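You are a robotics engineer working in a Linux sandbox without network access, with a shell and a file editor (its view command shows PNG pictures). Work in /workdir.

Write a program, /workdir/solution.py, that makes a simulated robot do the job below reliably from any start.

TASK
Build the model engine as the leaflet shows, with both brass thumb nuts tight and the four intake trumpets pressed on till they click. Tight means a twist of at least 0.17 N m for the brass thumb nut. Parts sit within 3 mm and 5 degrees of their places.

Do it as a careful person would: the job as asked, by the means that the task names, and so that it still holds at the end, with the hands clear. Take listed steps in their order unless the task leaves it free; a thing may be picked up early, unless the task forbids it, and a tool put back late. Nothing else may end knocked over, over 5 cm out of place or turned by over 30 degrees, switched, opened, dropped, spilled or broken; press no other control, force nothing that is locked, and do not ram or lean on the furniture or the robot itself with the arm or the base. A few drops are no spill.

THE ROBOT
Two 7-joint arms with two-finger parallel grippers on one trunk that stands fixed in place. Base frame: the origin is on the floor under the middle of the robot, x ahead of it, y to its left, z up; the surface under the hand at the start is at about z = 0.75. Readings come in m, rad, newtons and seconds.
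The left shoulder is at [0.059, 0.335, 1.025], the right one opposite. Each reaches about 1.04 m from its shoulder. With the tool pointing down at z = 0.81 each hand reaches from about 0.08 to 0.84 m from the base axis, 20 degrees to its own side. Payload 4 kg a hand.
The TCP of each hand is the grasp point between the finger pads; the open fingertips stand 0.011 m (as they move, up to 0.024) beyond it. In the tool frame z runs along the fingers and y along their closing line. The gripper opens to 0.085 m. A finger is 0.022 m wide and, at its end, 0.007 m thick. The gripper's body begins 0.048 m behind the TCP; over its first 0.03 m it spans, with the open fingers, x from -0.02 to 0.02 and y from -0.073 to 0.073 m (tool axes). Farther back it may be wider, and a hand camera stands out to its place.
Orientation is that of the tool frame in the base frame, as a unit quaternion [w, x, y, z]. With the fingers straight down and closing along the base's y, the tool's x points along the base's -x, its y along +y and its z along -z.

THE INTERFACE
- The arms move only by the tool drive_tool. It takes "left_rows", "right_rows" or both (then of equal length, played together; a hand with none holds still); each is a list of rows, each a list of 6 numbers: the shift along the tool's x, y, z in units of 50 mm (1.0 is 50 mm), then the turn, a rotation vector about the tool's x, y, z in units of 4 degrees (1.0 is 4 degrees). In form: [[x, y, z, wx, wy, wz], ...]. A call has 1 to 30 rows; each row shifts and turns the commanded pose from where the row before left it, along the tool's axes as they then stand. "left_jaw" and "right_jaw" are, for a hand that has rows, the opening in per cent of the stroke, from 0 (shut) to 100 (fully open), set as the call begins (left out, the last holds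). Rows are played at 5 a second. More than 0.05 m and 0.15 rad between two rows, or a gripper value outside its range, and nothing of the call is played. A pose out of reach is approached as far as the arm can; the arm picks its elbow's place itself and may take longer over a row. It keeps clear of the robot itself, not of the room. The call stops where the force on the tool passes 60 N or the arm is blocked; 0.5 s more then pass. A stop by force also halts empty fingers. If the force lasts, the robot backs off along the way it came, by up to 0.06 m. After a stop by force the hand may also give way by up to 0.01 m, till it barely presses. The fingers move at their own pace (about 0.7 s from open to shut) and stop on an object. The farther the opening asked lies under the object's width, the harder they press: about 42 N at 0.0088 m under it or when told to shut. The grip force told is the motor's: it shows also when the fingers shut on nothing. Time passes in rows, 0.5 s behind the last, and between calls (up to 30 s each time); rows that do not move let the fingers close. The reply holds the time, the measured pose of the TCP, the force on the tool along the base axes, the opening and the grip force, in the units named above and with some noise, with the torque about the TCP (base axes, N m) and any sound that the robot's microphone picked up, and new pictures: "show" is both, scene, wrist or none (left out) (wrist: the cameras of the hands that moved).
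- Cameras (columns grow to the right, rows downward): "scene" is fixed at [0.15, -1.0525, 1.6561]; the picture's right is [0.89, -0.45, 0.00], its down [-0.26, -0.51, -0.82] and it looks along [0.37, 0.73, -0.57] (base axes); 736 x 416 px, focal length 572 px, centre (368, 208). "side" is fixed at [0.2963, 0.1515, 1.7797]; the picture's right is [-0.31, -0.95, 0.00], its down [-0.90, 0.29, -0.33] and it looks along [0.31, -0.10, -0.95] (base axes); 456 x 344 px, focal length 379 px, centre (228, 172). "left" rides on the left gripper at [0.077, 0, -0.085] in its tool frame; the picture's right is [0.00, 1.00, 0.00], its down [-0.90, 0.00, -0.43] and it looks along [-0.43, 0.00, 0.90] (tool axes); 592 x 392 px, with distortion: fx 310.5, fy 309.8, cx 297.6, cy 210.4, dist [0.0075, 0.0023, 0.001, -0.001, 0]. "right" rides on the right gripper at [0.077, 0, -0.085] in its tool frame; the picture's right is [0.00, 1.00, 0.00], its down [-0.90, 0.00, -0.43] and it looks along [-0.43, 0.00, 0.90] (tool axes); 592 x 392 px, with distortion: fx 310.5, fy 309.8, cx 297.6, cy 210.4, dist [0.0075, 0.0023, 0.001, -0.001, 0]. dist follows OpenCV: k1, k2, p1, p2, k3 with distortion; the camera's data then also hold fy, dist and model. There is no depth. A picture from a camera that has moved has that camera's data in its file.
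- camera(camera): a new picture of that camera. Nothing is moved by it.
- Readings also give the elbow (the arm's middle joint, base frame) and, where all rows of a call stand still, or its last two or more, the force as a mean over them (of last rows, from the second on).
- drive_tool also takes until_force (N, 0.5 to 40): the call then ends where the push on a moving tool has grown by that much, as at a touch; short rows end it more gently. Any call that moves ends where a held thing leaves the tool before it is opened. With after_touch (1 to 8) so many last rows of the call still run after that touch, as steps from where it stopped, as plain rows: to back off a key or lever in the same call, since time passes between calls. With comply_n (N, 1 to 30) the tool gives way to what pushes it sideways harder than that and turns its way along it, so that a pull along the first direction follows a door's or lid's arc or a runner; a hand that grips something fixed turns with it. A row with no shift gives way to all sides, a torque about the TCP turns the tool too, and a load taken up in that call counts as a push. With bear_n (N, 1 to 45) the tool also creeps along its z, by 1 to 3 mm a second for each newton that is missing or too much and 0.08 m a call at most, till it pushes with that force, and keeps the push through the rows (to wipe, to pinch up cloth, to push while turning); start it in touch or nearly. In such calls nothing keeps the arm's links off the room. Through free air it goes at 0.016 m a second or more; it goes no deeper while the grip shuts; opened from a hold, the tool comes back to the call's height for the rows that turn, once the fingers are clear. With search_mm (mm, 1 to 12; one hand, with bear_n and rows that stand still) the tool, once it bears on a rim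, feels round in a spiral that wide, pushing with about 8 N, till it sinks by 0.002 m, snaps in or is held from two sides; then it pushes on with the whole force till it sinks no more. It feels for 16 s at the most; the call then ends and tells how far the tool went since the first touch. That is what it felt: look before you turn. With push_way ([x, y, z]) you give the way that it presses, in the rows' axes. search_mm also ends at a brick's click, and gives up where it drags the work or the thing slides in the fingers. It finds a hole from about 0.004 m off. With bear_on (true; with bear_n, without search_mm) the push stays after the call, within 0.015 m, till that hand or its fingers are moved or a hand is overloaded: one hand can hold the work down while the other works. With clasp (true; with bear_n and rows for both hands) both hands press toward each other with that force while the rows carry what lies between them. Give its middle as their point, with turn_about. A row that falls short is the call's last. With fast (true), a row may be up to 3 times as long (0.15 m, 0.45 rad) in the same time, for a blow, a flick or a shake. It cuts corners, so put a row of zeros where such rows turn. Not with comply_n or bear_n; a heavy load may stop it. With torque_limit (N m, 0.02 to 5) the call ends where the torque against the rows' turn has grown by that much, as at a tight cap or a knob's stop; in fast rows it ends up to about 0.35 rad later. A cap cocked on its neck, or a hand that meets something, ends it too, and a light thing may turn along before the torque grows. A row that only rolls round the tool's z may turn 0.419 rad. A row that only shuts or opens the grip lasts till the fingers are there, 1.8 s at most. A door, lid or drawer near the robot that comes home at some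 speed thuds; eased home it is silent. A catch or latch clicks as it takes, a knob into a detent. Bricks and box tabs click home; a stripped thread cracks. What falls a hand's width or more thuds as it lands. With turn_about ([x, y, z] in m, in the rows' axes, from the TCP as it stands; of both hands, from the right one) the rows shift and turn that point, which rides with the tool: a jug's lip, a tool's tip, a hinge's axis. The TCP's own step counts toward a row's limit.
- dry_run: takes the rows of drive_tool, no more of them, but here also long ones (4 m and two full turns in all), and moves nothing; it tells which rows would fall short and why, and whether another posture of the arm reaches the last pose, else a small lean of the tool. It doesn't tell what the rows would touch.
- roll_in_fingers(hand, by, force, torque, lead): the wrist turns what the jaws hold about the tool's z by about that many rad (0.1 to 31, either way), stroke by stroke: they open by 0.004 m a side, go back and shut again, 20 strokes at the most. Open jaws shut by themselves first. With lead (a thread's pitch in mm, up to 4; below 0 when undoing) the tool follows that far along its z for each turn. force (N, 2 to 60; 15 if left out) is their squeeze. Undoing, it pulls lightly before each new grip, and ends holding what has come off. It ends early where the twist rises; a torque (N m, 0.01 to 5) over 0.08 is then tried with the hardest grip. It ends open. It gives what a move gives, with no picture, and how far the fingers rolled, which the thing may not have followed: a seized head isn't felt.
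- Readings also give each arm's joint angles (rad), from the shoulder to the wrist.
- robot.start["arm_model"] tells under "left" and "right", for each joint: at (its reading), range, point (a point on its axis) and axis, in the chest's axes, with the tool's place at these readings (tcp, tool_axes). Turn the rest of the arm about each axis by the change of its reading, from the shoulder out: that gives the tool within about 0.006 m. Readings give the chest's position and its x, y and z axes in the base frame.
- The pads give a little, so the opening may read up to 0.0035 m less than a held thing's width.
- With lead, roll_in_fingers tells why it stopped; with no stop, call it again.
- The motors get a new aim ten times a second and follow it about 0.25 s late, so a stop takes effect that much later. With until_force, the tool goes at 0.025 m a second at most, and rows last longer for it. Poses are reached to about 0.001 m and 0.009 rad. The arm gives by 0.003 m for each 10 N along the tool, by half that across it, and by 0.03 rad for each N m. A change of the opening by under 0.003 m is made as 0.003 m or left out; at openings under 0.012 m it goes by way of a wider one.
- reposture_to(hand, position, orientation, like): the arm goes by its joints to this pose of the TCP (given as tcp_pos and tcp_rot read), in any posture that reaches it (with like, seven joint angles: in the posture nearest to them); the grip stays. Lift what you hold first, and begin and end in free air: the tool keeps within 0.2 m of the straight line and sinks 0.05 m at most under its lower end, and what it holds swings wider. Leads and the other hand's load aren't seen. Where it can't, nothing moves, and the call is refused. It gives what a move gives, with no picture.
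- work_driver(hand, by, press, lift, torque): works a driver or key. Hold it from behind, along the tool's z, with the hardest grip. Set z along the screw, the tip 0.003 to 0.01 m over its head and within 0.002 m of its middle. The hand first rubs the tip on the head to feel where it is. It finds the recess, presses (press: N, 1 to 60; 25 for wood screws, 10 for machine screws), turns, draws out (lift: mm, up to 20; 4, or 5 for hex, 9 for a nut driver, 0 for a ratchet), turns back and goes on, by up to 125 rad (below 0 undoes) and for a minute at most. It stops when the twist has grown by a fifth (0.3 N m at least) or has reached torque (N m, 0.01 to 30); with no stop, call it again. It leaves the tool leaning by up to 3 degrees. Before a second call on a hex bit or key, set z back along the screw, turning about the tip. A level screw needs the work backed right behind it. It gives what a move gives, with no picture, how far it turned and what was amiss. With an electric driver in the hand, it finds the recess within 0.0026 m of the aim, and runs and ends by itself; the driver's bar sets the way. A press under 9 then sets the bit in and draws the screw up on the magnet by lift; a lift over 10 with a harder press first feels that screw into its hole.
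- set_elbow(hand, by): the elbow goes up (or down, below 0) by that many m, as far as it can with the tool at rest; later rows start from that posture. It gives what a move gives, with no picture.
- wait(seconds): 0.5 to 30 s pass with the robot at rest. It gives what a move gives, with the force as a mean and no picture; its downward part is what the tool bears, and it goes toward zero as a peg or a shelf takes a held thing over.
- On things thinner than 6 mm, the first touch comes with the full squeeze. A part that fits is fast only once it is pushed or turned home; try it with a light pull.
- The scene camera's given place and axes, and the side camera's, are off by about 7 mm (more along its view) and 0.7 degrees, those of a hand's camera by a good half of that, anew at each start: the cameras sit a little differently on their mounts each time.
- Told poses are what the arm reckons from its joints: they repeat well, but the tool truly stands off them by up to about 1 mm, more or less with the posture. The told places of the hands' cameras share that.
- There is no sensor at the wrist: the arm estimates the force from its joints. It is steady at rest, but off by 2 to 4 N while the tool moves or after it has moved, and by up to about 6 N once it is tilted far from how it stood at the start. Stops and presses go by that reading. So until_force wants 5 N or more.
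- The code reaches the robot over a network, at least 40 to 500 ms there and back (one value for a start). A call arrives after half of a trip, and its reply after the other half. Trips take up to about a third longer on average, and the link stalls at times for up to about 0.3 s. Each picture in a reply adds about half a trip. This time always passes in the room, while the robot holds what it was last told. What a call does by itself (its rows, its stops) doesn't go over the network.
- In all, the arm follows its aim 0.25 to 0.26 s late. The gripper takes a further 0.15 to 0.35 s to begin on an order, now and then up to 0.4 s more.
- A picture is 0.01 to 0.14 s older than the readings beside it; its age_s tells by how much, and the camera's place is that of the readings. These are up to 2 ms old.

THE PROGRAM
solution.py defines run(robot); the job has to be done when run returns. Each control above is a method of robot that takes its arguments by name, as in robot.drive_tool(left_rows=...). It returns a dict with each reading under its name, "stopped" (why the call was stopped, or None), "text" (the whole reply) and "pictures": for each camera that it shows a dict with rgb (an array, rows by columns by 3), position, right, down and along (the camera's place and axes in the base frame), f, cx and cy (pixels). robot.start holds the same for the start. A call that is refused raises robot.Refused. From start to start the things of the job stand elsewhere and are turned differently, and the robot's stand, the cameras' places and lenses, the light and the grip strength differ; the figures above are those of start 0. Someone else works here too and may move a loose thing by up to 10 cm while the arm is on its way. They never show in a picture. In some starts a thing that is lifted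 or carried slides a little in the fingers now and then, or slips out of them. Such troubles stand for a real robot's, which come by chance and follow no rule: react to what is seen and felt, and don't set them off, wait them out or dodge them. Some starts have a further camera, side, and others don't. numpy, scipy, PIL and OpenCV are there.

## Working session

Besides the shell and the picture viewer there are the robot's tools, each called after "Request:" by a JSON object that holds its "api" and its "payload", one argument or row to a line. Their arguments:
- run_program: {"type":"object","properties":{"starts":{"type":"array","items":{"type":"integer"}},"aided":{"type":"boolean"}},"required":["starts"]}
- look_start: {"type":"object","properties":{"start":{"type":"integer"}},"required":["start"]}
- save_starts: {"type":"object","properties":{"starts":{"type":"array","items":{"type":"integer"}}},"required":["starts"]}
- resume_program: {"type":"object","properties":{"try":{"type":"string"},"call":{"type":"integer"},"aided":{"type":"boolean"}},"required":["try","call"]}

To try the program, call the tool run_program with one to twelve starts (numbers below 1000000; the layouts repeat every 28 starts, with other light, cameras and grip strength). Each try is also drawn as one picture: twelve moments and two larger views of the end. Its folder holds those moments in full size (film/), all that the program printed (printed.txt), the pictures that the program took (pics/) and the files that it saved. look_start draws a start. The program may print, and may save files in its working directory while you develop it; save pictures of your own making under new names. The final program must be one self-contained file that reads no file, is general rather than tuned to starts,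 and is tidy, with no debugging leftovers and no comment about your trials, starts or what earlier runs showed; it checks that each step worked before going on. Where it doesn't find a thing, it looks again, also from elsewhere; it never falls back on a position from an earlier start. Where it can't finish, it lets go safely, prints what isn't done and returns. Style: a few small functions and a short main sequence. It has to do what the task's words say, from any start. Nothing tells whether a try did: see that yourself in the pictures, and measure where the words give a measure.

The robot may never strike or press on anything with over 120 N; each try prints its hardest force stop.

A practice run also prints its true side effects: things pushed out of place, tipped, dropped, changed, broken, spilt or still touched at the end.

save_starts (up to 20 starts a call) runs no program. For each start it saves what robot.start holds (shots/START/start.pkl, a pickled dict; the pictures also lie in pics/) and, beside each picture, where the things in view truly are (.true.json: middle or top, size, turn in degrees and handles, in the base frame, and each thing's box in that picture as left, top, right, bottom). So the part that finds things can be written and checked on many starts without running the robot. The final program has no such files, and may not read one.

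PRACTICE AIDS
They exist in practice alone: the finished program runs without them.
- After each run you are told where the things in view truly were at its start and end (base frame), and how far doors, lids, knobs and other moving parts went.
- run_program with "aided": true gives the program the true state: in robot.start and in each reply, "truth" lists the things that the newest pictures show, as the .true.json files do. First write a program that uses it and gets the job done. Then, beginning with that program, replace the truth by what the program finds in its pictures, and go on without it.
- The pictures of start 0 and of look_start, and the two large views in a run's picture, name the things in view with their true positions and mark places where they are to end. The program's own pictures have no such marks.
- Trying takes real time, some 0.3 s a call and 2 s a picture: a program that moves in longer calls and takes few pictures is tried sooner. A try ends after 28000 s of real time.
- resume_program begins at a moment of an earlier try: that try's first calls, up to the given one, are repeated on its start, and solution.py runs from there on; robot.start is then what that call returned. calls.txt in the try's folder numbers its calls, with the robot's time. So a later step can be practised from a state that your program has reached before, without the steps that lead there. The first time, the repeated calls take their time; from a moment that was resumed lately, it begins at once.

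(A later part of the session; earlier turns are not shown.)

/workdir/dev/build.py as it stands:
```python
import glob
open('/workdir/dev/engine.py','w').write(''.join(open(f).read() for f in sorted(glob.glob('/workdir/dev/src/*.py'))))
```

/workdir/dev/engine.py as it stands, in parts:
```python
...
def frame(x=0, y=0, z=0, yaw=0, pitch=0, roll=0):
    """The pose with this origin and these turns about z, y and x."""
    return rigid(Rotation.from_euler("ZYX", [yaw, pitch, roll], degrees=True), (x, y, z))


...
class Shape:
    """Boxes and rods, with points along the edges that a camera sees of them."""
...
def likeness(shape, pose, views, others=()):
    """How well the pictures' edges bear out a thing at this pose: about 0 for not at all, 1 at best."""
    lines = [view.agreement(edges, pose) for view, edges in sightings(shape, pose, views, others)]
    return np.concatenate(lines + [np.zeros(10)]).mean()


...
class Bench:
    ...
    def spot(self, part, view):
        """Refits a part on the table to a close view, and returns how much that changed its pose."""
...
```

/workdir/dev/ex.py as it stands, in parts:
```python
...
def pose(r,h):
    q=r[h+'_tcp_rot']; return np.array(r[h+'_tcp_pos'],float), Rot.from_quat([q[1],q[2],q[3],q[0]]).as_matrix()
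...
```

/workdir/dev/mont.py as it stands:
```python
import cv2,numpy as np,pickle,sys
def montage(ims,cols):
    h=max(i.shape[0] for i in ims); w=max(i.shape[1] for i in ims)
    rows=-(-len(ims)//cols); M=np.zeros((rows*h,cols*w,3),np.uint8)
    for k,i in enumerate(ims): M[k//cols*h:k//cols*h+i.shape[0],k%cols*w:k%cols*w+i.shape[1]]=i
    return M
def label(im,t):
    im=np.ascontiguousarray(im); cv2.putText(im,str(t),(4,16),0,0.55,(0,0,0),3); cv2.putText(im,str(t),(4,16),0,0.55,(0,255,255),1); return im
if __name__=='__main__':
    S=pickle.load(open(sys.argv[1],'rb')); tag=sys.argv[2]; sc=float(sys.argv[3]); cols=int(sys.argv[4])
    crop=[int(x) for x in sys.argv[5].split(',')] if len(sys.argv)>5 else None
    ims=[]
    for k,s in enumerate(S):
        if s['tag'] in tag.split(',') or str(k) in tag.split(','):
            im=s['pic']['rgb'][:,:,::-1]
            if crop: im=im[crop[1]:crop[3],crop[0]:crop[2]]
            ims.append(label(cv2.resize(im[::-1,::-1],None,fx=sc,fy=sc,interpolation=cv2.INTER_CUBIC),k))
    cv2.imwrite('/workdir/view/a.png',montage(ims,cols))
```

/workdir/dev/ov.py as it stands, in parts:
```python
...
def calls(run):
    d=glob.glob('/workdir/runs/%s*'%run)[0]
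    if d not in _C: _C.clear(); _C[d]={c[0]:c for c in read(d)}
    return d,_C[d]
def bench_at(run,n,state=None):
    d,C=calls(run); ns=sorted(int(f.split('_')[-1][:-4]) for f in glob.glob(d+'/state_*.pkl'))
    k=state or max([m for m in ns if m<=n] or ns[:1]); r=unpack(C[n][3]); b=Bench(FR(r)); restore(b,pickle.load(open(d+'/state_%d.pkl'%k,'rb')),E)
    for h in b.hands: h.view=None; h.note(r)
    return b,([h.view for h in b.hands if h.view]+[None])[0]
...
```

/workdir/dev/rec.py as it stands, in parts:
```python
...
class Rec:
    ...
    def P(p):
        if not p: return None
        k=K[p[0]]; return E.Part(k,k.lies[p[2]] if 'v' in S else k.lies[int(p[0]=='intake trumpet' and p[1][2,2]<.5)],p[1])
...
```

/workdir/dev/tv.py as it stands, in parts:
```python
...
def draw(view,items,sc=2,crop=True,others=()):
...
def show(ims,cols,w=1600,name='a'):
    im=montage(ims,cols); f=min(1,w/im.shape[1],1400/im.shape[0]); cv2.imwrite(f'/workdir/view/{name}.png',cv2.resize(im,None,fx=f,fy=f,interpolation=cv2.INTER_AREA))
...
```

```bash
cd /workdir; grep -v "eng \|held " runs/022_start31/log.txt | cut -c1-190
```

```text
   8   13 LOCATE 42s engine [595.2 69.9 -89.9] {'cover': 1, 'block': 1, ' head': 1, 'shaft': 2, 'b nut': 2, 'umpet': 4, 'liner': 4}
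  10   47 PLAN camshaft l cost 20 from [507.8 75.9 7.3] tilt 1 -> stage0 [380.0 -40.0] tilt 0 4.1s J56 [40.7 81.1]
  11   51   spot 25/25 m 85 [1.2 0.8 -0.7 0.0 -1.0 0.3]
  15   56   took w 10.9
  18   62   lower left 1.5 [110.0 -215.6 6.1] F [-0.2 -1.0 1.3] STOP
  22   72 PLAN crankshaft r cost 8 from [743.2 -38.5 21.7] tilt 20 -> seat tilt 0 2.4s J56 [1.4 71.8]
  23   77   spot 59/59 m 64 [1.0 -0.6 1.3 0.0 0.5 0.3]
  35  119   took w 23.8
  37  127   lower left 0.8 [1.2 2.2 64.6] F [-0.4 0.7 0.2] 
  43  132   lower left -0.1 [-0.3 -0.7 51.0] F [0.7 1.8 -0.5] 
  45  135   SEATED crankshaft 55/55/54 [0.5 -0.6 1.5 -0.0 0.8 -0.1]
  47  139 PLAN cylinder block l cost 3 from [587.6 310.1 0.3] tilt 0 -> seat tilt 0 0.1s J56 [8.2 72.8]
  48  143   spot 73/73 m 73 [-0.7 0.2 -0.0 0.0 0.0 -0.0]
  52  149   took w 35.9
  55  153   lower left -0.6 [-0.4 0.9 143.4] F [-0.1 -1.0 -1.6] 
  61  163   lower left 4.6 [0.1 0.7 45.3] F [-0.8 -1.9 5.1] 
  64  167   SEATED cylinder block 76/76/75 [-0.4 -0.0 2.1 0.1 0.9 -0.1]
  65  167 PLAN cylinder liner l cost 6 from [460.1 230.4 0.1] tilt 10 -> seat tilt 10 0.8s J56 [23.5 71.3]
  66  170   spot 63/63 m 49 [-0.5 0.1 -0.0 -0.0 0.0 -0.0]
  70  176   took w 23.8
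  73  182   lower left 0.3 [-42.7 -0.1 90.0] F [-0.3 0.0 1.4] 
  79  188   lower left 0.8 [-42.4 -0.1 66.9] F [-1.1 -0.5 -0.1] 
  82  192   SEATED cylinder liner 73/74/75 [-0.0 -0.2 0.2 0.3 -0.2 -0.0]
  83  192 PLAN cylinder liner l cost 6 from [436.1 157.1 0.0] tilt 10 -> seat tilt 10 0.8s J56 [20.6 76.2]
  84  195   spot 52/52 m 38 [-0.5 0.1 -0.0 -0.0 0.0 -0.0]
  88  201   took w 23.8
  91  207   lower left -1.0 [-13.5 -0.5 88.7] F [-0.2 -0.4 0.2] 
  97  213   lower left 0.4 [-13.9 0.4 66.8] F [0.0 -0.2 0.5] 
 100  217   SEATED cylinder liner 78/77/29 [0.2 0.2 -0.5 -0.3 0.7 0.0]
 101  217 PLAN cylinder liner l cost 6 from [683.4 293.8 0.2] tilt 10 -> seat tilt 10 0.7s J56 [35.2 77.0]
 102  221   spot 55/55 m 41 [-0.4 -1.0 -0.0 -0.0 0.0 -0.0]
 106  226   took w 23.0
 109  233   lower left -1.1 [13.2 0.1 88.6] F [-0.3 -0.7 -0.2] 
 115  239   lower left 0.1 [14.3 -0.0 67.0] F [-0.6 -2.3 0.3] 
 118  243   SEATED cylinder liner 77/76/28 [-0.2 -0.1 -0.7 0.3 -0.8 -0.0]
 120  248 PLAN cylinder liner r cost 6 from [583.1 -76.2 -0.1] tilt 20 -> seat tilt 20 0.9s J56 [9.4 72.7]
 121  252   spot 60/60 m 46 [0.4 -1.1 0.1 -0.0 0.0 -0.0]
 125  257   took w 23.0
 128  264   lower left 0.0 [41.9 0.7 89.8] F [-0.8 1.3 -0.1] 
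 134  270   lower left -0.5 [42.1 0.1 67.5] F [-0.3 0.2 1.2] 
 136  272   SEATED cylinder liner 74/72/71 [-0.1 0.0 0.2 0.1 -0.3 0.0]
 137  272 PLAN cylinder head r cost 5 from [574.1 -194.5 -0.4] tilt 0 -> seat tilt 0 0.1s J56 [9.4 47.0]
 138  276    !! spot the cylinder head is not where it was [-0.3 -0.3] [-0.1]
 138  276    !! take the cylinder head is not where it was [-0.3 -0.3] [-0.1]
 138  276 PRINT Trouble: the cylinder head is not where it was
 147  292 LOCATE 32s engine [594.9 70.2 -89.9] {'cover': 1, ' head': 1, 'shaft': 1, 'b nut': 2, 'umpet': 4}
 149  326 PLAN cylinder head l cost 6 from [522.3 -126.1 -0.3] tilt 0 -> seat tilt 0 0.1s J56 [26.3 74.8]
 150  330   spot 54/54 m 54 [0.4 -0.9 0.3 0.0 -0.0 -0.1]
 154  335   took w 56.9
 158  341   lower left -0.3 [-0.4 0.5 143.7] F [-0.4 0.3 -1.1] 
 161  346   lower left 3.2 [0.1 0.8 84.0] F [-1.7 -0.3 5.1] 
 164  350   SEATED cylinder head 51/51/51 [-0.1 0.7 0.8 -0.0 -0.5 0.1]
 165  350 PLAN camshaft l cost 4 from [374.4 -37.8 5.1] tilt 0 -> seat tilt 0 0.2s J56 [15.8 72.5]
 166  353   spot 24/24 m 84 [-0.6 0.2 1.2 0.0 0.9 0.2]
 170  359   took w 11.3
 173  365   lower left 0.1 [0.5 0.6 125.8] F [0.6 -0.7 0.9] 
 179  371   lower left 5.4 [-0.6 0.7 115.4] F [-1.6 -0.2 8.6] 
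 180  372   lower left 5.4 [-0.4 1.0 115.4] F [-4.2 1.3 16.1] 
 183  375   SEATED camshaft 21/22/12 [0.0 -0.0 1.7 0.0 0.0 -0.3]
 184  375 PLAN cam cover l cost 9 from [760.2 292.9 0.2] tilt 0 -> seat tilt 0 0.1s J56 [15.3 77.2]
 185  379   spot 64/64 m 64 [-1.0 0.8 0.0 0.0 -0.0 0.0]
 192  386   took w 33.9
 197  393   lower left 0.5 [0.1 0.4 144.5] F [-1.6 0.8 -1.0] 
 203  400   lower left 1.3 [1.0 0.3 102.0] F [-0.8 0.0 2.7] 
 205  403   SEATED cam cover 69/70/73 [-0.9 -0.3 -0.1 0.1 -0.3 -0.2]
 206  403 PLAN thumb nut l cost 6 from [455.1 -90.0 -0.2] tilt 0 -> seat tilt 0 0.1s J56 [16.3 77.9]
 207  406   spot 79/79 m 79 [-0.4 0.0 -0.0 -0.0 0.0 0.0]
 211  411   took w 25.4
 214  416   lower left -0.5 [-68.0 10.2 143.5] F [0.0 0.4 -0.3] 
 220  422   lower left 3.5 [-67.9 9.6 134.6] F [-1.6 0.7 6.1] 
 225  490    TEXT: None | fingers rolled: 15.533 / strokes: 6
 226  550    TEXT: None | fingers rolled: 12.566 / strokes: 5
 227  615    TEXT: the twist at the wrist rose to the torque asked for | fingers rolled: 10.105 / strokes: 6 / stopped: the twist at the wrist rose to the torque asked for
 229  618   SEATED thumb nut 62/61/29 [0.2 0.1 1.7 -0.1 0.6 0.0]
 231  622 PLAN thumb nut r cost 6 from [636.9 -252.9 -0.2] tilt 0 -> seat tilt 0 0.1s J56 [8.4 71.9]
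 232  625    !! spot the thumb nut is not where it was [68.6 68.6] [0.0]
 232  625    !! take the thumb nut is not where it was [68.6 68.6] [0.0]
 232  625 PRINT Trouble: the thumb nut is not where it was
 241  642 LOCATE 29s engine [595.3 70.3 -90.0] {'b nut': 1, 'umpet': 4}
 243  674 PLAN thumb nut r cost 6 from [636.7 -253.6 0.0] tilt 0 -> seat tilt 0 0.1s J56 [36.3 82.4]
 244  679    !! spot the thumb nut is not where it was [70.9 70.9] [5.3]
 244  679    !! take the thumb nut is not where it was [70.9 70.9] [5.3]
 244  679 PRINT Trouble: the thumb nut is not where it was
 261  708 LOCATE 53s engine [595.3 70.1 -90.1] {'umpet': 4, 'b nut': 1}
 263  741 PLAN thumb nut r cost 6 from [636.7 -253.4 -0.1] tilt 0 -> seat tilt 0 0.1s J56 [31.5 81.3]
 264  745    !! spot the thumb nut is not where it was [69.4 69.4] [1.0]
 264  745    !! take the thumb nut is not where it was [69.4 69.4] [1.0]
 264  745 PRINT Trouble: the thumb nut is not where it was
 281  774 LOCATE 49s engine [595.1 70.3 -90.1] {'umpet': 4, 'b nut': 1}
 283  807 PLAN thumb nut r cost 6 from [636.7 -253.5 -0.1] tilt 0 -> seat tilt 0 0.1s J56 [33.0 81.0]
 284  811    !! spot the thumb nut is not where it was [69.1 69.1] [0.0]
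 284  811    !! take the thumb nut is not where it was [69.1 69.1] [0.0]
 284  811 PRINT Trouble: the thumb nut is not where it was
 309  858 LOCATE 74s engine [595.1 70.4 -90.0] {'umpet': 4, 'b nut': 1}
 311  891 PLAN thumb nut r cost 6 from [636.7 -253.4 -0.3] tilt 0 -> seat tilt 0 0.1s J56 [32.2 73.2]
 312  895    !! spot the thumb nut is not where it was [71.2 71.2] [0.3]
 312  895    !! take the thumb nut is not where it was [71.2 71.2] [0.3]
 312  895 PRINT Trouble: the thumb nut is not where it was
 337  940 LOCATE 71s engine [595.1 70.4 -90.0] {'umpet': 4, 'b nut': 1}
 339  973 PLAN thumb nut r cost 6 from [636.7 -253.2 -0.2] tilt 0 -> seat tilt 0 0.1s J56 [42.6 80.1]
 340  978    !! spot the thumb nut is not where it was [71.9 71.9] [0.0]
 340  978    !! take the thumb nut is not where it was [71.9 71.9] [0.0]
 340  978 PRINT Trouble: the thumb nut is not where it was
 344  985 PRINT Not done: thumb nut, intake trumpet, intake trumpet, intake trumpet, intake trumpet
```

```bash
cd /workdir/dev; cat pic.py; cat ov.py; cat tv.py; python pic.py 022_start31 3 232 244 207 8 138 166
```

```text
"""pic.py RUN cols call[:hand] ... : raw wrist pictures"""
import sys,cv2,numpy as np,glob
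from rec import *
from mont import montage,label
d=glob.glob('/workdir/runs/%s*'%sys.argv[1])[0]; C={c[0]:c for c in read(d)}; ims=[]
for a in sys.argv[3:]:
    r=unpack(C[int(a)][3])
    for k,p in r['pictures'].items(): ims.append(label(np.ascontiguousarray(p['rgb'][::-1,::-1,::-1]),a+k[0]))
cv2.imwrite('/workdir/view/a.png',montage(ims,int(sys.argv[2])))
"""offline: bench and view at a recorded call"""
from tv import *
from rec import *
class FR:
    def __init__(s,start): s.start=start
_C={}
def calls(run):
    d=glob.glob('/workdir/runs/%s*'%run)[0]
    if d not in _C: _C.clear(); _C[d]={c[0]:c for c in read(d)}
    return d,_C[d]
def bench_at(run,n,state=None):
    d,C=calls(run); ns=sorted(int(f.split('_')[-1][:-4]) for f in glob.glob(d+'/state_*.pkl'))
    k=state or max([m for m in ns if m<=n] or ns[:1]); r=unpack(C[n][3]); b=Bench(FR(r)); restore(b,pickle.load(open(d+'/state_%d.pkl'%k,'rb')),E)
    for h in b.hands: h.view=None; h.note(r)
    return b,([h.view for h in b.hands if h.view]+[None])[0]
def truth(run,n,name): return [t for t in calls(run)[1][n][3].get('truth',[]) if name in t['name']]
def sweep_at(run,n):
    """bench (state at LOCATE call n) and the views of the sweep that ended there"""
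    d,C=calls(run); b,_=bench_at(run,n,n); V=[]
    for k in [k for k in sorted(C) if 0<k<=n and len(C[k][3].get('pictures',{}))==2][-6:]:
        r=unpack(C[k][3])
        for h in b.hands: h.note(r); V.append(h.view)
    T={}
    for k in sorted(C):
        if k<=n:
            for t in C[k][3].get('truth',[]) if k>n-12 else []: T[t['name'],tuple(np.round(t['centre'],2))]=t
    return b,V,list(T.values())
"""offline helpers"""
import pickle,glob,time,sys,os
exec(open('/workdir/dev/build.py').read())
from engine import *
import engine as E
CRANKCASE=Kind('crankcase',crankcase(),turned(frame(),3)); KINDS=(CRANKCASE,BLOCK,COVER,HEAD,CRANKSHAFT,CAMSHAFT,TRUMPET,LINER,NUT)
from mont import montage,label
class FH:
    def __init__(s,name): s.name=name; s.mount=MOUNT.copy(); s.width=85
def load(f):
    D=pickle.load(open(f,'rb')); H={h:FH(h) for h in ('left','right')}; V=[]
    for s in D['shots']:
        H[s['hand']].width=s['w']*1000; V.append(View(s['pic'],H[s['hand']]))
    for h in H.values(): h.wood=np.median([v.hue[::4,::4] for v in V if v.hand is h],axis=(0,1,2))
    return H,V,D['truth']
def files(): return sorted(glob.glob('/workdir/runs/*/survey.pkl'))
def draw(view,items,sc=2,crop=True,others=()):
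    im=cv2.resize(np.clip(view.image,0,255).astype(np.uint8)[:,:,::-1],None,fx=sc,fy=sc,interpolation=cv2.INTER_CUBIC); A=[]
    for k,(shape,pose) in enumerate(items):
        e=view.edges(shape,pose,others) if len(shape.solids) else (shape.marks[:,:3],shape.marks[:,3:6])
        if not len(e[0]): continue
        uv=view.trace(e,pose)[0]; A.append(uv)
        for u in uv: cv2.circle(im,(int((u[0]*sc+(sc-1)/2)*8),int((u[1]*sc+(sc-1)/2)*8)),7,[(0,255,0),(255,0,255),(255,255,0)][k%3],-1,cv2.LINE_AA,3)
    if crop and A:
        A=np.vstack(A); lo=np.maximum(A.min(0)*sc-30,0).astype(int); hi=(A.max(0)*sc+30).astype(int); im=im[lo[1]:hi[1],lo[0]:hi[0]]
    return np.ascontiguousarray(im[::-1,::-1])
def show(ims,cols,w=1600,name='a'):
    im=montage(ims,cols); f=min(1,w/im.shape[1],1400/im.shape[0]); cv2.imwrite(f'/workdir/view/{name}.png',cv2.resize(im,None,fx=f,fy=f,interpolation=cv2.INTER_AREA))
np.set_printoptions(precision=2,suppress=True,linewidth=200)
TN={'crankcase':'engine crankcase','thumb nut':'brass thumb nut'}
CEN={'crankcase':(0,0,69.5),'cylinder block':(0,0,20),'cylinder head':(0,-10.5,16.5),'cam cover':(0,0,12),'crankshaft':(0.5,0,0),'camshaft':(0,0,0),'cylinder liner':(0,0,14),'thumb nut':(0,0,7.5),'intake trumpet':(0,0,21)}
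def terr(kind,pose,T):
    c=moved(pose,CEN[kind.name]); ts=[t for t in T if t['name']==TN.get(kind.name,kind.name)]
    if not ts: return np.ones(3)*999,999,None
    t=min(ts,key=lambda t:norm(np.array(t['centre'])*1000-c)); d=c-np.array(t['centre'])*1000
    if kind.name=='intake trumpet': a=heading(pose[:3,2])+90-t['yaw'] if t['tilt']>45 else (0 if pose[2,2]>.9 else 90)
    elif kind.name in('cylinder liner','thumb nut'): a=0
    else: a=heading(pose[:3,0])-t['yaw']
    m=180 if kind.name in('cylinder block','cam cover','camshaft') else 360
    return d,(a+m/2)%m-m/2,t
def calibrated(f):
    H,V,T=load(f); cf=f.replace('survey.pkl','mounts.pkl')
    if not os.path.exists(cf):
        for h in H.values():
            vs=[v for v in V if v.hand is h]; find_mount(h,vs); c=T[0]
            p,s=fit(CRANKCASE.shape,frame(c['centre'][0]*1000,c['centre'][1]*1000,TABLE,c['yaw']),vs,reaches=(8,5,3,2,2)); calibrate(h,vs,CRANKCASE.shape,p)
        pickle.dump({k:h.mount for k,h in H.items()},open(cf,'wb'))
    for k,m in pickle.load(open(cf,'rb')).items(): H[k].mount=m
    return H,V,T
```

View /workdir/view/a.png

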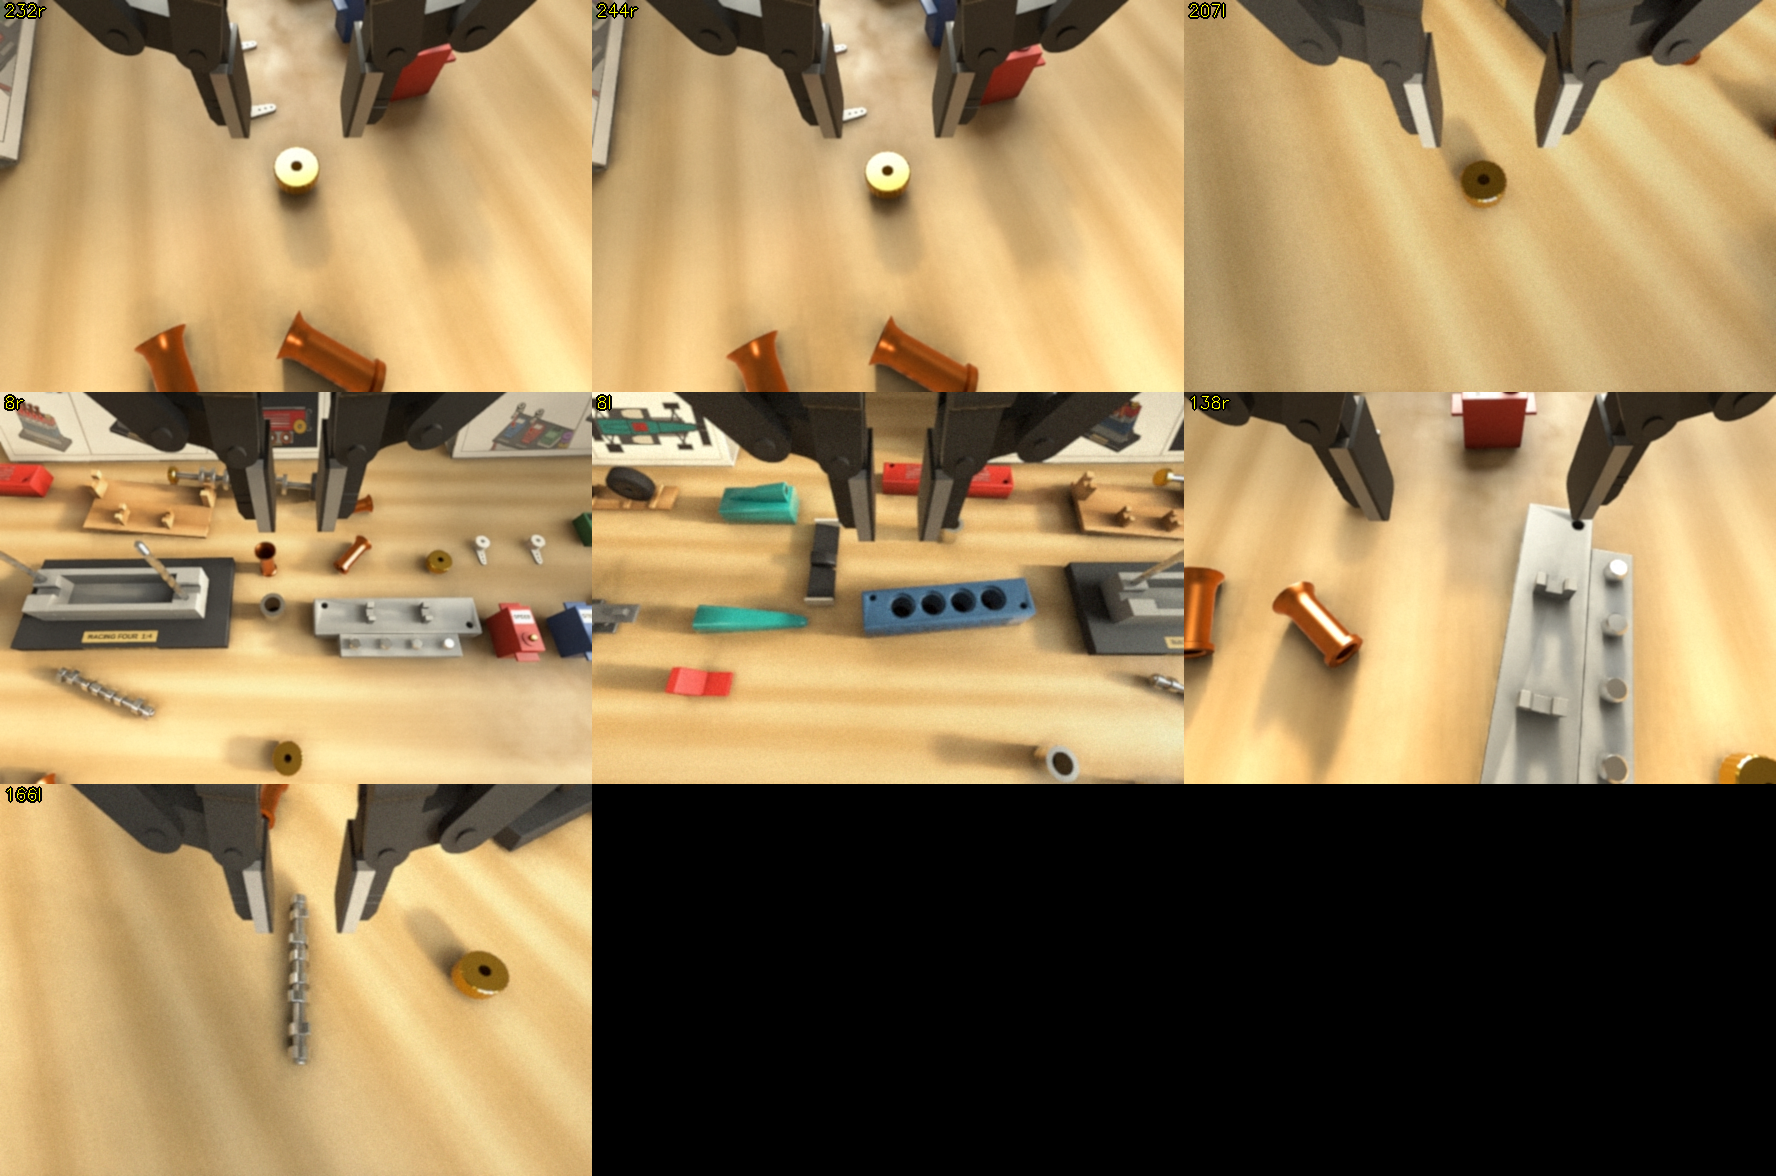

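```bash
cd /workdir; grep -v "eng \|held " runs/022_start37/log.txt | cut -c1-170 | head -170
```

```text
   9   23 LOCATE 43s engine [596.8 70.4 -90.0] {'block': 1, 'cover': 1, ' head': 1, 'shaft': 2, 'b nut': 2, 'umpet': 4, 'liner': 4}
  11   56 PLAN camshaft l cost 24 from [672.5 123.0 7.2] tilt 10 -> stage0 [400.0 280.0] tilt 10 1.8s J56 [21.0 72.9]
  12   61   spot 20/20 m 56 [2.9 -0.8 -0.3 -0.0 -2.0 0.9]
  14   64   lower left 1.9  F [-0.9 1.5 1.7] 
  20   69   took w 10.8
  23   76   lower left 1.0 [-208.6 -196.4 5.6] F [0.7 0.6 1.1] 
  27   79 PLAN crankshaft l cost 8 from [738.8 62.5 24.6] tilt 20 -> seat tilt 0 0.5s J56 [12.2 44.3]
  28   83   spot 14/14 m 33 [-4.4 3.0 -0.6 -0.0 4.7 2.0]
  41  127   took w 23.5
  44  135   lower left 0.5 [0.2 -0.8 64.2] F [1.0 0.4 -1.5] 
  50  140   lower left -0.7 [0.0 0.4 51.0] F [0.5 0.8 -2.2] 
  52  143   SEATED crankshaft 50/49/37 [-0.1 0.2 1.9 0.0 -0.7 0.0]
  53  143 PLAN cylinder block l cost 2 from [423.5 61.4 -0.1] tilt 0 -> seat tilt 0 0.1s J56 [28.6 69.5]
  54  146   spot 82/82 m 82 [0.6 1.7 0.1 0.0 -0.0 -0.0]
  58  151   took w 36.1
  61  155   lower left 0.7 [0.3 0.3 144.7] F [0.1 -0.3 -2.9] 
  67  164   lower left 3.2 [0.8 0.2 43.9] F [0.3 0.0 3.3] 
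  70  167   SEATED cylinder block 82/81/81 [-0.4 0.0 1.0 -0.1 0.6 -0.1]
  71  167 PLAN cylinder liner l cost 6 from [398.7 184.8 -0.1] tilt 10 -> seat tilt 10 0.4s J56 [28.4 72.5]
  72  171   spot 52/52 m 38 [-1.5 0.5 0.1 -0.0 0.0 0.0]
  76  176   took w 23.5
  79  182   lower left 0.2 [-42.2 0.1 89.9] F [0.2 0.2 -1.9] 
  82  186   lower left -0.7 [-42.6 -0.2 66.1] F [-0.7 0.7 -1.8] 
  84  188   SEATED cylinder liner 85/85/30 [0.1 0.0 0.7 -0.1 0.3 -0.0]
  85  188 PLAN cylinder liner l cost 6 from [465.8 375.5 0.0] tilt 10 -> seat tilt 10 0.5s J56 [39.3 76.9]
  86  193   spot 59/59 m 45 [-1.7 0.2 0.0 0.0 -0.0 0.0]
  90  198   took w 23.5
  93  205   lower left -0.8 [-14.5 -1.0 88.9] F [0.8 -0.1 -1.5] 
  99  210   lower left 0.2 [-13.8 0.1 67.0] F [0.5 0.4 -0.8] 
 101  213   SEATED cylinder liner 85/85/33 [-0.0 -0.1 -0.3 0.1 -0.2 0.0]
 102  213 PLAN cylinder liner l cost 6 from [480.7 256.2 -0.1] tilt 10 -> seat tilt 10 0.4s J56 [39.4 79.2]
 103  216   spot 52/52 m 38 [-1.2 0.8 0.1 0.0 0.0 0.0]
 107  222   took w 23.5
 110  228   lower left -0.7 [14.2 -0.3 89.0] F [0.3 0.6 -0.8] 
 113  232   lower left -0.3 [14.0 -0.1 66.1] F [1.0 0.5 0.1] 
 115  234   SEATED cylinder liner 86/86/34 [0.1 -0.1 -0.2 -0.1 0.3 -0.0]
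 116  234 PLAN cylinder liner l cost 6 from [484.4 155.2 -0.3] tilt 10 -> seat tilt 10 0.4s J56 [40.6 80.8]
 117  238   spot 49/49 m 35 [-1.6 0.4 0.3 -0.0 0.0 0.0]
 121  243   took w 23.5
 124  249   lower left 0.3 [42.1 -0.3 90.0] F [0.0 0.4 -1.6] 
 126  252   lower left -0.0 [42.1 0.0 66.7] F [-0.6 0.9 -0.4] 
 128  255   SEATED cylinder liner 80/79/38 [-0.0 0.3 0.1 -0.2 -0.0 -0.0]
 130  258 PLAN cylinder head r cost 6 from [565.8 -180.6 -0.7] tilt 0 -> seat tilt 0 0.1s J56 [0.4 72.2]
 131  262   spot 58/58 m 58 [-0.4 -0.1 0.7 -0.0 -0.0 -0.1]
 135  267   took w 57.2
 138  273   lower left 0.3 [1.0 -0.6 144.2] F [-1.1 -2.6 1.2] 
 142  278   lower left 3.4 [-0.0 0.5 84.2] F [-1.1 -0.6 6.8] 
 145  282   SEATED cylinder head 54/54/54 [-0.1 -0.4 0.5 0.1 0.4 -0.1]
 147  286 PLAN camshaft l cost 5 from [400.0 280.0 6.5] tilt 10 -> seat tilt 10 0.2s J56 [12.7 73.6]
 148  289   spot 4/4 m 26 [0.6 -1.1 0.2 0.0 1.6 -1.2]
 152  294   took w 11.2
 155  301   lower left 0.1 [0.1 0.4 125.8] F [0.7 1.0 -1.6] 
 161  307   lower left 10.4 [0.5 0.9 120.4] F [1.0 1.2 -1.1] STOP
 162  308   lower left 10.4 [0.4 0.8 120.4] F [0.8 1.6 -1.0] STOP
 169  315   lower left 11.0 [-0.4 0.5 121.0] F [-0.1 1.6 0.0] STOP
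 170  316   lower left 10.9 [-0.3 0.5 120.9] F [1.0 0.5 -1.1] STOP
 177  323   lower left 10.0 [-0.2 1.1 120.0] F [0.2 1.1 -1.2] STOP
 178  324   lower left 10.0 [-0.1 1.1 120.0] F [0.4 0.7 -0.6] STOP
 185  330   lower left 11.0 [0.4 -0.2 121.0] F [0.1 1.6 -1.0] STOP
 186  332   lower left 10.9 [0.4 -0.0 120.9] F [0.5 1.0 -1.1] STOP
 193  338   lower left 10.0 [-1.1 0.2 120.0] F [-2.6 2.3 12.3] 
 194  339   lower left 3.2 [-0.4 1.1 113.2] F [-2.3 2.0 16.1] 
 197  342   SEATED camshaft 24/23/18 [-0.5 -0.5 1.7 -0.0 -1.8 0.3]
 198  342 PLAN cam cover l cost 5 from [672.6 293.3 0.2] tilt 0 -> seat tilt 0 0.1s J56 [19.7 85.8]
 199  345   spot 76/76 m 76 [1.0 2.0 -0.1 0.0 0.0 0.0]
 204  352   took w 34.1
 208  357   lower left 0.4 [0.1 0.2 144.4] F [1.5 0.7 -2.1] 
 214  364   lower left 2.8 [-0.2 0.2 103.5] F [1.7 -0.9 2.6] 
 217  368   SEATED cam cover 78/78/79 [-0.1 -0.3 0.8 0.1 0.3 0.0]
 219  372 PLAN thumb nut r cost 23 from [685.0 -185.3 -0.2] tilt 0 -> stage0 [460.0 0.0] tilt 0 0.6s J56 [-1.0 72.5]
 220  376   spot 63/63 m 63 [-1.1 -0.0 -0.0 -0.0 -0.0 -0.0]
 225  382   took w 25.3
 228  388   lower left 1.9 [71.5 -134.7 0.6] F [-2.8 -1.1 1.6] STOP
 232  395 PLAN thumb nut l cost 5 from [460.0 0.0 0.0] tilt 0 -> seat tilt 0 0.3s J56 [2.4 71.8]
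 233  400   spot 77/77 m 77 [-0.3 -0.4 0.0 -0.0 0.0 -0.0]
 237  405   took w 25.3
 240  409   lower left 0.2 [-68.2 9.7 144.2] F [-0.5 0.0 -1.7] 
 246  415   lower left 2.7 [-67.5 10.3 133.8] F [1.9 -0.4 2.1] 
 253  484    TEXT: None | fingers rolled: 15.533 / strokes: 6
 254  557    TEXT: None | fingers rolled: 15.708 / strokes: 6
 255  598    TEXT: it turns too hard, or the strokes slip, at about 0.24 N m | fingers rolled: 4.608 / strokes: 4 / stopped: it turns too hard, or the strokes slip, at ab
 256  669    TEXT: the grip shut on nothing | fingers rolled: 8.552 / strokes: 6 / stopped: the grip shut on nothing
 257  671    TEXT: the jaws are shut, and hold nothing | fingers rolled: 0.0 / strokes: 0 / stopped: the jaws are shut, and hold nothing
 258  673    TEXT: the jaws are shut, and hold nothing | fingers rolled: 0.0 / strokes: 0 / stopped: the jaws are shut, and hold nothing
 258  673 PRINT Trouble: the thumb nut does not come tight
 259  674 PRINT Trouble: the thumb nut slipped out of the fingers
 276  707 LOCATE 52s engine [587.5 56.5 -87.1] {'b nut': 1, 'umpet': 4}
 278  740 PLAN thumb nut r cost 24 from [695.1 -76.3 -0.3] tilt 10 -> stage0 [440.0 0.0] tilt 10 0.7s J56 [8.3 75.9]
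 279  745   spot 75/75 m 75 [-1.2 0.6 0.0 -0.0 0.0 -0.0]
 283  750   took w 24.9
 286  757   lower left 2.8 [49.2 -149.6 0.6] F [-1.4 -0.8 2.8] STOP
 290  764 PLAN thumb nut l cost 5 from [440.0 0.0 0.0] tilt 0 -> seat tilt 0 0.1s J56 [28.5 78.7]
 291  768   spot 79/79 m 79 [0.2 -0.6 0.0 0.0 0.0 -0.0]
 296  774   took w 24.9
 298  779   lower left 0.1 [-68.1 9.8 144.1] F [-0.4 0.2 -2.2] 
 300  782   lower left 11.8 [-67.4 10.6 142.8] F [0.5 0.4 -2.6] STOP
 301  783   lower left 11.4 [-67.3 10.8 142.5] F [0.4 0.5 -2.0] STOP
 308  790   lower left 12.0 [-67.8 9.8 143.1] F [1.0 0.9 -0.7] STOP
 309  791   lower left 11.7 [-67.6 9.9 142.8] F [0.0 -0.7 -0.4] STOP
 315  796   lower left 11.9 [-67.5 11.4 143.0] F [-0.4 -0.1 -1.3] STOP
 316  798   lower left 11.8 [-67.6 11.1 142.9] F [0.1 0.1 -0.9] STOP
 323  804   lower left 12.1 [-68.4 9.6 143.2] F [-0.8 0.7 -0.5] STOP
 324  806   lower left 12.0 [-68.2 9.6 143.1] F [-0.6 0.3 -1.1] STOP
 331  812   lower left 12.5 [-68.8 9.9 143.6] F [-0.9 0.2 -1.3] STOP
 332  813   lower left 12.4 [-68.7 9.8 143.5] F [-1.0 -0.2 -1.4] STOP
 339  820   lower left 12.4 [-66.7 10.0 143.6] F [-0.9 0.2 -0.5] STOP
 340  821   lower left 12.3 [-66.6 9.7 143.5] F [-1.8 -0.5 -0.1] STOP
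 341  822    !! feed the thumb nut does not go into its seat [] [79.7]
 341  822 PRINT Trouble: the thumb nut does not go into its seat
 358  851 LOCATE 48s engine [587.4 56.6 -87.1] {'umpet': 4}
 363  891   lower left 2.1 [-151.7 -139.6 -0.1] F [-0.1 -0.2 -0.5] STOP
 366  894 PLAN thumb nut l cost 5 from [440.0 200.0 0.0] tilt 0 -> seat tilt 0 0.1s J56 [36.2 47.4]
 367  896   spot 75/75 m 75 [1.2 -0.0 0.0 0.0 -0.0 -0.0]
 371  901   took w 24.4
 374  906   lower left -0.6 [-68.4 10.5 143.4] F [-0.5 0.2 -0.7] 
 376  909   lower left 11.5 [-68.3 10.7 142.6] F [-0.2 0.2 -0.9] STOP
 377  910   lower left 10.8 [-67.9 10.7 141.9] F [-0.8 0.7 -2.2] STOP
 384  916   lower left 12.1 [-67.5 9.8 143.2] F [-1.0 -0.2 -1.2] STOP
 385  917   lower left 11.8 [-67.4 10.0 142.9] F [0.4 0.9 -2.4] STOP
 392  924   lower left 12.4 [-67.7 11.1 143.5] F [-0.2 0.1 -1.0] STOP
 393  925   lower left 12.3 [-67.6 11.2 143.4] F [0.2 -0.3 -2.0] STOP
 400  931   lower left 12.2 [-68.2 9.6 143.3] F [-0.6 0.3 -1.6] STOP
 401  932   lower left 12.1 [-68.2 9.5 143.2] F [-1.0 0.1 -1.7] STOP
 408  939   lower left 12.4 [-69.0 10.0 143.5] F [-0.2 0.7 -1.5] STOP
 409  940   lower left 12.3 [-68.8 10.1 143.4] F [-0.1 1.0 -1.5] STOP
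 416  946   lower left 12.4 [-66.7 9.7 143.5] F [-0.9 0.3 -1.1] STOP
 417  948   lower left 12.3 [-66.6 10.0 143.4] F [-0.2 0.7 -0.6] STOP
 418  948    !! feed the thumb nut does not go into its seat [] [75.6]
 418  948 PRINT Trouble: the thumb nut does not go into its seat
 443  990 LOCATE 67s engine [587.5 56.6 -87.1] {'umpet': 4}
 448 1029   lower left 2.6 [-150.7 -139.6 0.3] F [-1.6 0.0 -1.1] STOP
 451 1032 PLAN thumb nut l cost 5 from [440.0 200.0 0.0] tilt 0 -> seat tilt 0 0.2s J56 [31.1 44.3]
 452 1034   spot 75/75 m 75 [0.9 -0.4 0.0 0.0 -0.0 -0.0]
 457 1040   took w 24.4
 460 1045   lower left -1.3 [-67.3 9.5 142.7] F [-1.1 0.5 -0.9] 
 466 1050   lower left 11.7 [-67.5 10.2 142.8] F [-0.5 0.3 -1.6] STOP
 467 1052   lower left 11.2 [-67.5 10.0 142.3] F [-0.5 0.0 -2.3] STOP
 471 1056   lower left 11.9 [-67.5 10.0 143.1] F [-0.4 0.6 -0.9] STOP
 472 1057   lower left 11.5 [-67.4 10.0 142.6] F [-0.5 0.9 -1.1] STOP
 479 1064   lower left 12.1 [-67.4 10.4 143.2] F [0.1 0.4 -1.3] STOP
 480 1065   lower left 12.0 [-67.4 10.3 143.1] F [-0.2 0.4 -1.1] STOP
 486 1070   lower left 12.0 [-68.0 8.3 143.1] F [-0.8 -0.1 -1.1] STOP
 487 1072   lower left 11.9 [-67.7 8.2 143.0] F [-0.8 0.0 -2.1] STOP
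 494 1078   lower left 12.1 [-68.9 10.0 143.2] F [-0.6 0.2 -0.2] STOP
 495 1079   lower left 12.0 [-68.9 10.0 143.1] F [-1.3 0.1 -0.4] STOP
 502 1086   lower left 12.2 [-66.8 9.4 143.3] F [-0.8 1.0 -0.6] STOP
 503 1087   lower left 12.1 [-66.8 9.4 143.2] F [-0.8 0.0 -0.1] STOP
 504 1088    !! feed the thumb nut does not go into its seat [] [75.5]
 504 1088 PRINT Trouble: the thumb nut does not go into its seat
 529 1128 LOCATE 67s engine [587.4 56.6 -87.1] {'umpet': 4}
 534 1167   lower left 1.9 [-150.8 -139.5 -0.5] F [-0.9 0.8 2.6] 
 538 1170 PLAN thumb nut l cost 5 from [440.0 200.0 0.0] tilt 0 -> seat tilt 0 0.1s J56 [30.2 43.5]
 539 1173   spot 75/75 m 75 [0.4 -0.6 0.0 0.0 -0.0 -0.0]
 543 1178   took w 24.4
 545 1182   lower left 0.2 [-67.3 9.7 144.2] F [-1.3 0.0 -1.6] 
 551 1188   lower left 11.6 [-68.2 9.9 142.7] F [-0.2 0.6 -1.8] STOP
 552 1189   lower left 11.0 [-67.8 10.0 142.1] F [0.1 0.9 -1.4] STOP
 556 1193   lower left 12.1 [-68.2 10.5 143.2] F [-1.0 1.8 -1.3] STOP
 557 1194   lower left 12.0 [-68.4 10.4 143.1] F [-0.5 0.7 -1.0] STOP
 561 1198   lower left 12.2 [-67.9 11.1 143.3] F [-0.5 1.1 -1.2] STOP
 562 1200   lower left 12.1 [-67.9 11.2 143.2] F [-0.5 0.9 -0.4] STOP
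 569 1206   lower left 12.0 [-68.3 9.5 143.1] F [0.4 0.4 -0.4] STOP
 570 1207   lower left 11.9 [-68.3 9.4 143.0] F [-0.8 0.7 -0.4] STOP
 574 1211   lower left 12.3 [-68.6 9.5 143.4] F [-1.0 1.1 -1.1] STOP
 575 1213   lower left 12.2 [-68.5 9.6 143.3] F [-0.3 0.9 -0.8] STOP
 582 1219   lower left 12.2 [-67.5 9.7 143.3] F [-1.8 0.4 -0.6] STOP
 583 1220   lower left 12.2 [-67.5 9.7 143.3] F [-1.5 -0.2 -0.1] STOP
 584 1221    !! feed the thumb nut does not go into its seat [] [75.2]
 584 1221 PRINT Trouble: the thumb nut does not go into its seat
```

```bash
cd /workdir/dev; grep "eng \|held " ../runs/022_start37/log.txt | awk '$1>=14 && $1<=26 || $1>=150 && $1<=200' | cut -c1-150; python pic.py 022_start37 3 12 26 148 153 156 189 197 217 241
```

```text
  21   73   held 13/11/3 [0.3 0.3 1.9 0.1 -0.3 0.2] w 10.8
 153  298   held 11/10/7 [0.1 -0.1 -0.1 -0.2 -0.3 -0.3] w 11.2
 153  298   eng 48 [0.0 -0.9 -0.6 0.1]
 156  302   held 12/6/7 [-0.0 0.0 -0.5 -0.1 -0.6 -0.1] w 11.2
 156  302   eng 53 [-0.0 0.0 0.2 0.0]
 164  310   held 12/6/7 [-0.0 0.0 0.1 -0.1 0.5 -0.2] w 10.8
 164  310   eng 51 [-0.1 0.2 -0.6 0.0]
 172  318   held 12/9/9 [-0.1 -0.0 0.1 -0.1 0.3 -0.1] w 10.8
 172  318   eng 53 [0.1 -0.2 0.4 -0.0]
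 180  326   held 18/18/12 [-0.1 0.2 -0.0 -0.1 0.6 -0.2] w 10.8
 180  326   eng 51 [-0.1 0.2 -0.6 0.0]
 188  334   held 16/18/11 [-0.1 -0.1 -0.1 0.1 0.4 0.1] w 10.8
 188  334   eng 54 [-0.1 -0.1 0.6 -0.0]
 197  342   eng 55 [0.0 0.2 0.3 -0.0]
```

View /workdir/view/a.png

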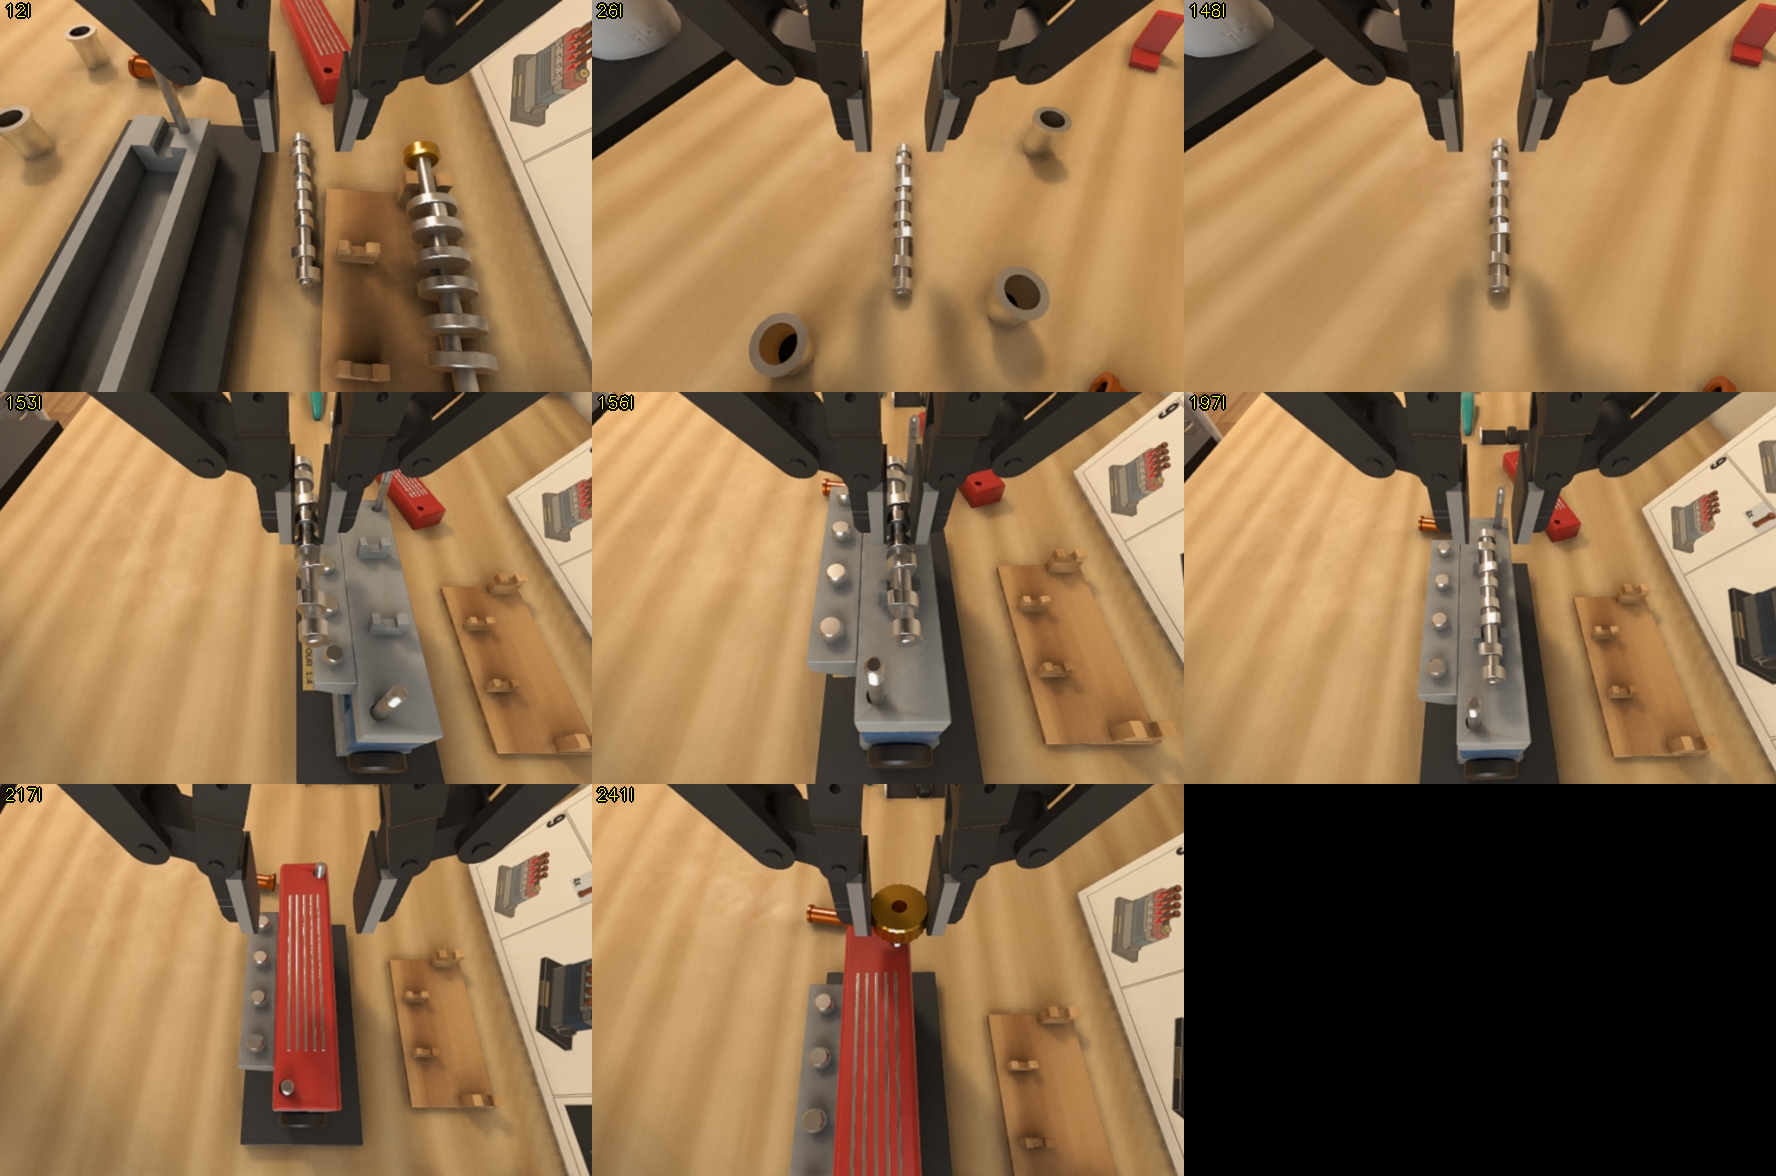

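```bash
cd /workdir/dev; cat > t_cam.py <<'E'
from ov import *
run='022_start37'; ims=[]
sh=CAMSHAFT.shape
for n,st in ((12,10),(148,147),(153,155),(156,155),(197,None)):
    d,C=calls(run)
    ns=sorted(int(f.split('_')[-1][:-4]) for f in glob.glob(d+'/state_*.pkl')); 
    st=min(ns,key=lambda m:abs(m-st)) if st else None
    b,v=bench_at(run,n,st); h=v.hand
    if n in(153,156): P=v.tool@h.grip.held
    elif n==197: P=b.engine.pose@frame(0,0,113)
    else:
        p=[p for p in b.loose if p.kind is CAMSHAFT][0]; b.spot(p,v); P=p.pose
    print(n,st,[ (dx,round(100*likeness(sh,P@frame(dx),[v]))) for dx in range(-9,10)])
    ims.append(draw(v,[(sh,P)],4)); ims.append(draw(v,[(Shape().rod(.01,(-60,60),X),P@frame(y=12)),(Shape().rod(.01,(-60,60),X),P@frame(y=-12))],4))
show(ims,10)
E
python t_cam.py
```

```text
12 9 [(-9, 16), (-8, 21), (-7, 22), (-6, 13), (-5, 11), (-4, 14), (-3, 18), (-2, 22), (-1, 17), (0, 13), (1, 11), (2, 16), (3, 21), (4, 20), (5, 13), (6, 11), (7, 13), (8, 14), (9, 17)]
148 145 [(-9, 2), (-8, 1), (-7, 6), (-6, 11), (-5, 7), (-4, 4), (-3, 0), (-2, 0), (-1, 5), (0, 4), (1, 2), (2, 3), (3, 2), (4, 4), (5, 5), (6, 6), (7, 3), (8, 2), (9, 3)]
153 155 [(-9, 1), (-8, 0), (-7, 9), (-6, 18), (-5, 16), (-4, 5), (-3, 2), (-2, 2), (-1, 7), (0, 12), (1, 3), (2, 0), (3, 0), (4, 4), (5, 8), (6, 11), (7, 4), (8, 1), (9, -3)]
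156 155 [(-9, -8), (-8, -8), (-7, 4), (-6, 17), (-5, 13), (-4, -1), (-3, -3), (-2, -3), (-1, 3), (0, 12), (1, 0), (2, -6), (3, -5), (4, 2), (5, 6), (6, 11), (7, 1), (8, -3), (9, -4)]
197 None [(-9, 6), (-8, 3), (-7, 2), (-6, 2), (-5, 9), (-4, 4), (-3, 3), (-2, 3), (-1, 5), (0, 5), (1, 8), (2, 5), (3, -1), (4, 0), (5, 0), (6, 0), (7, 5), (8, 5), (9, 5)]
```

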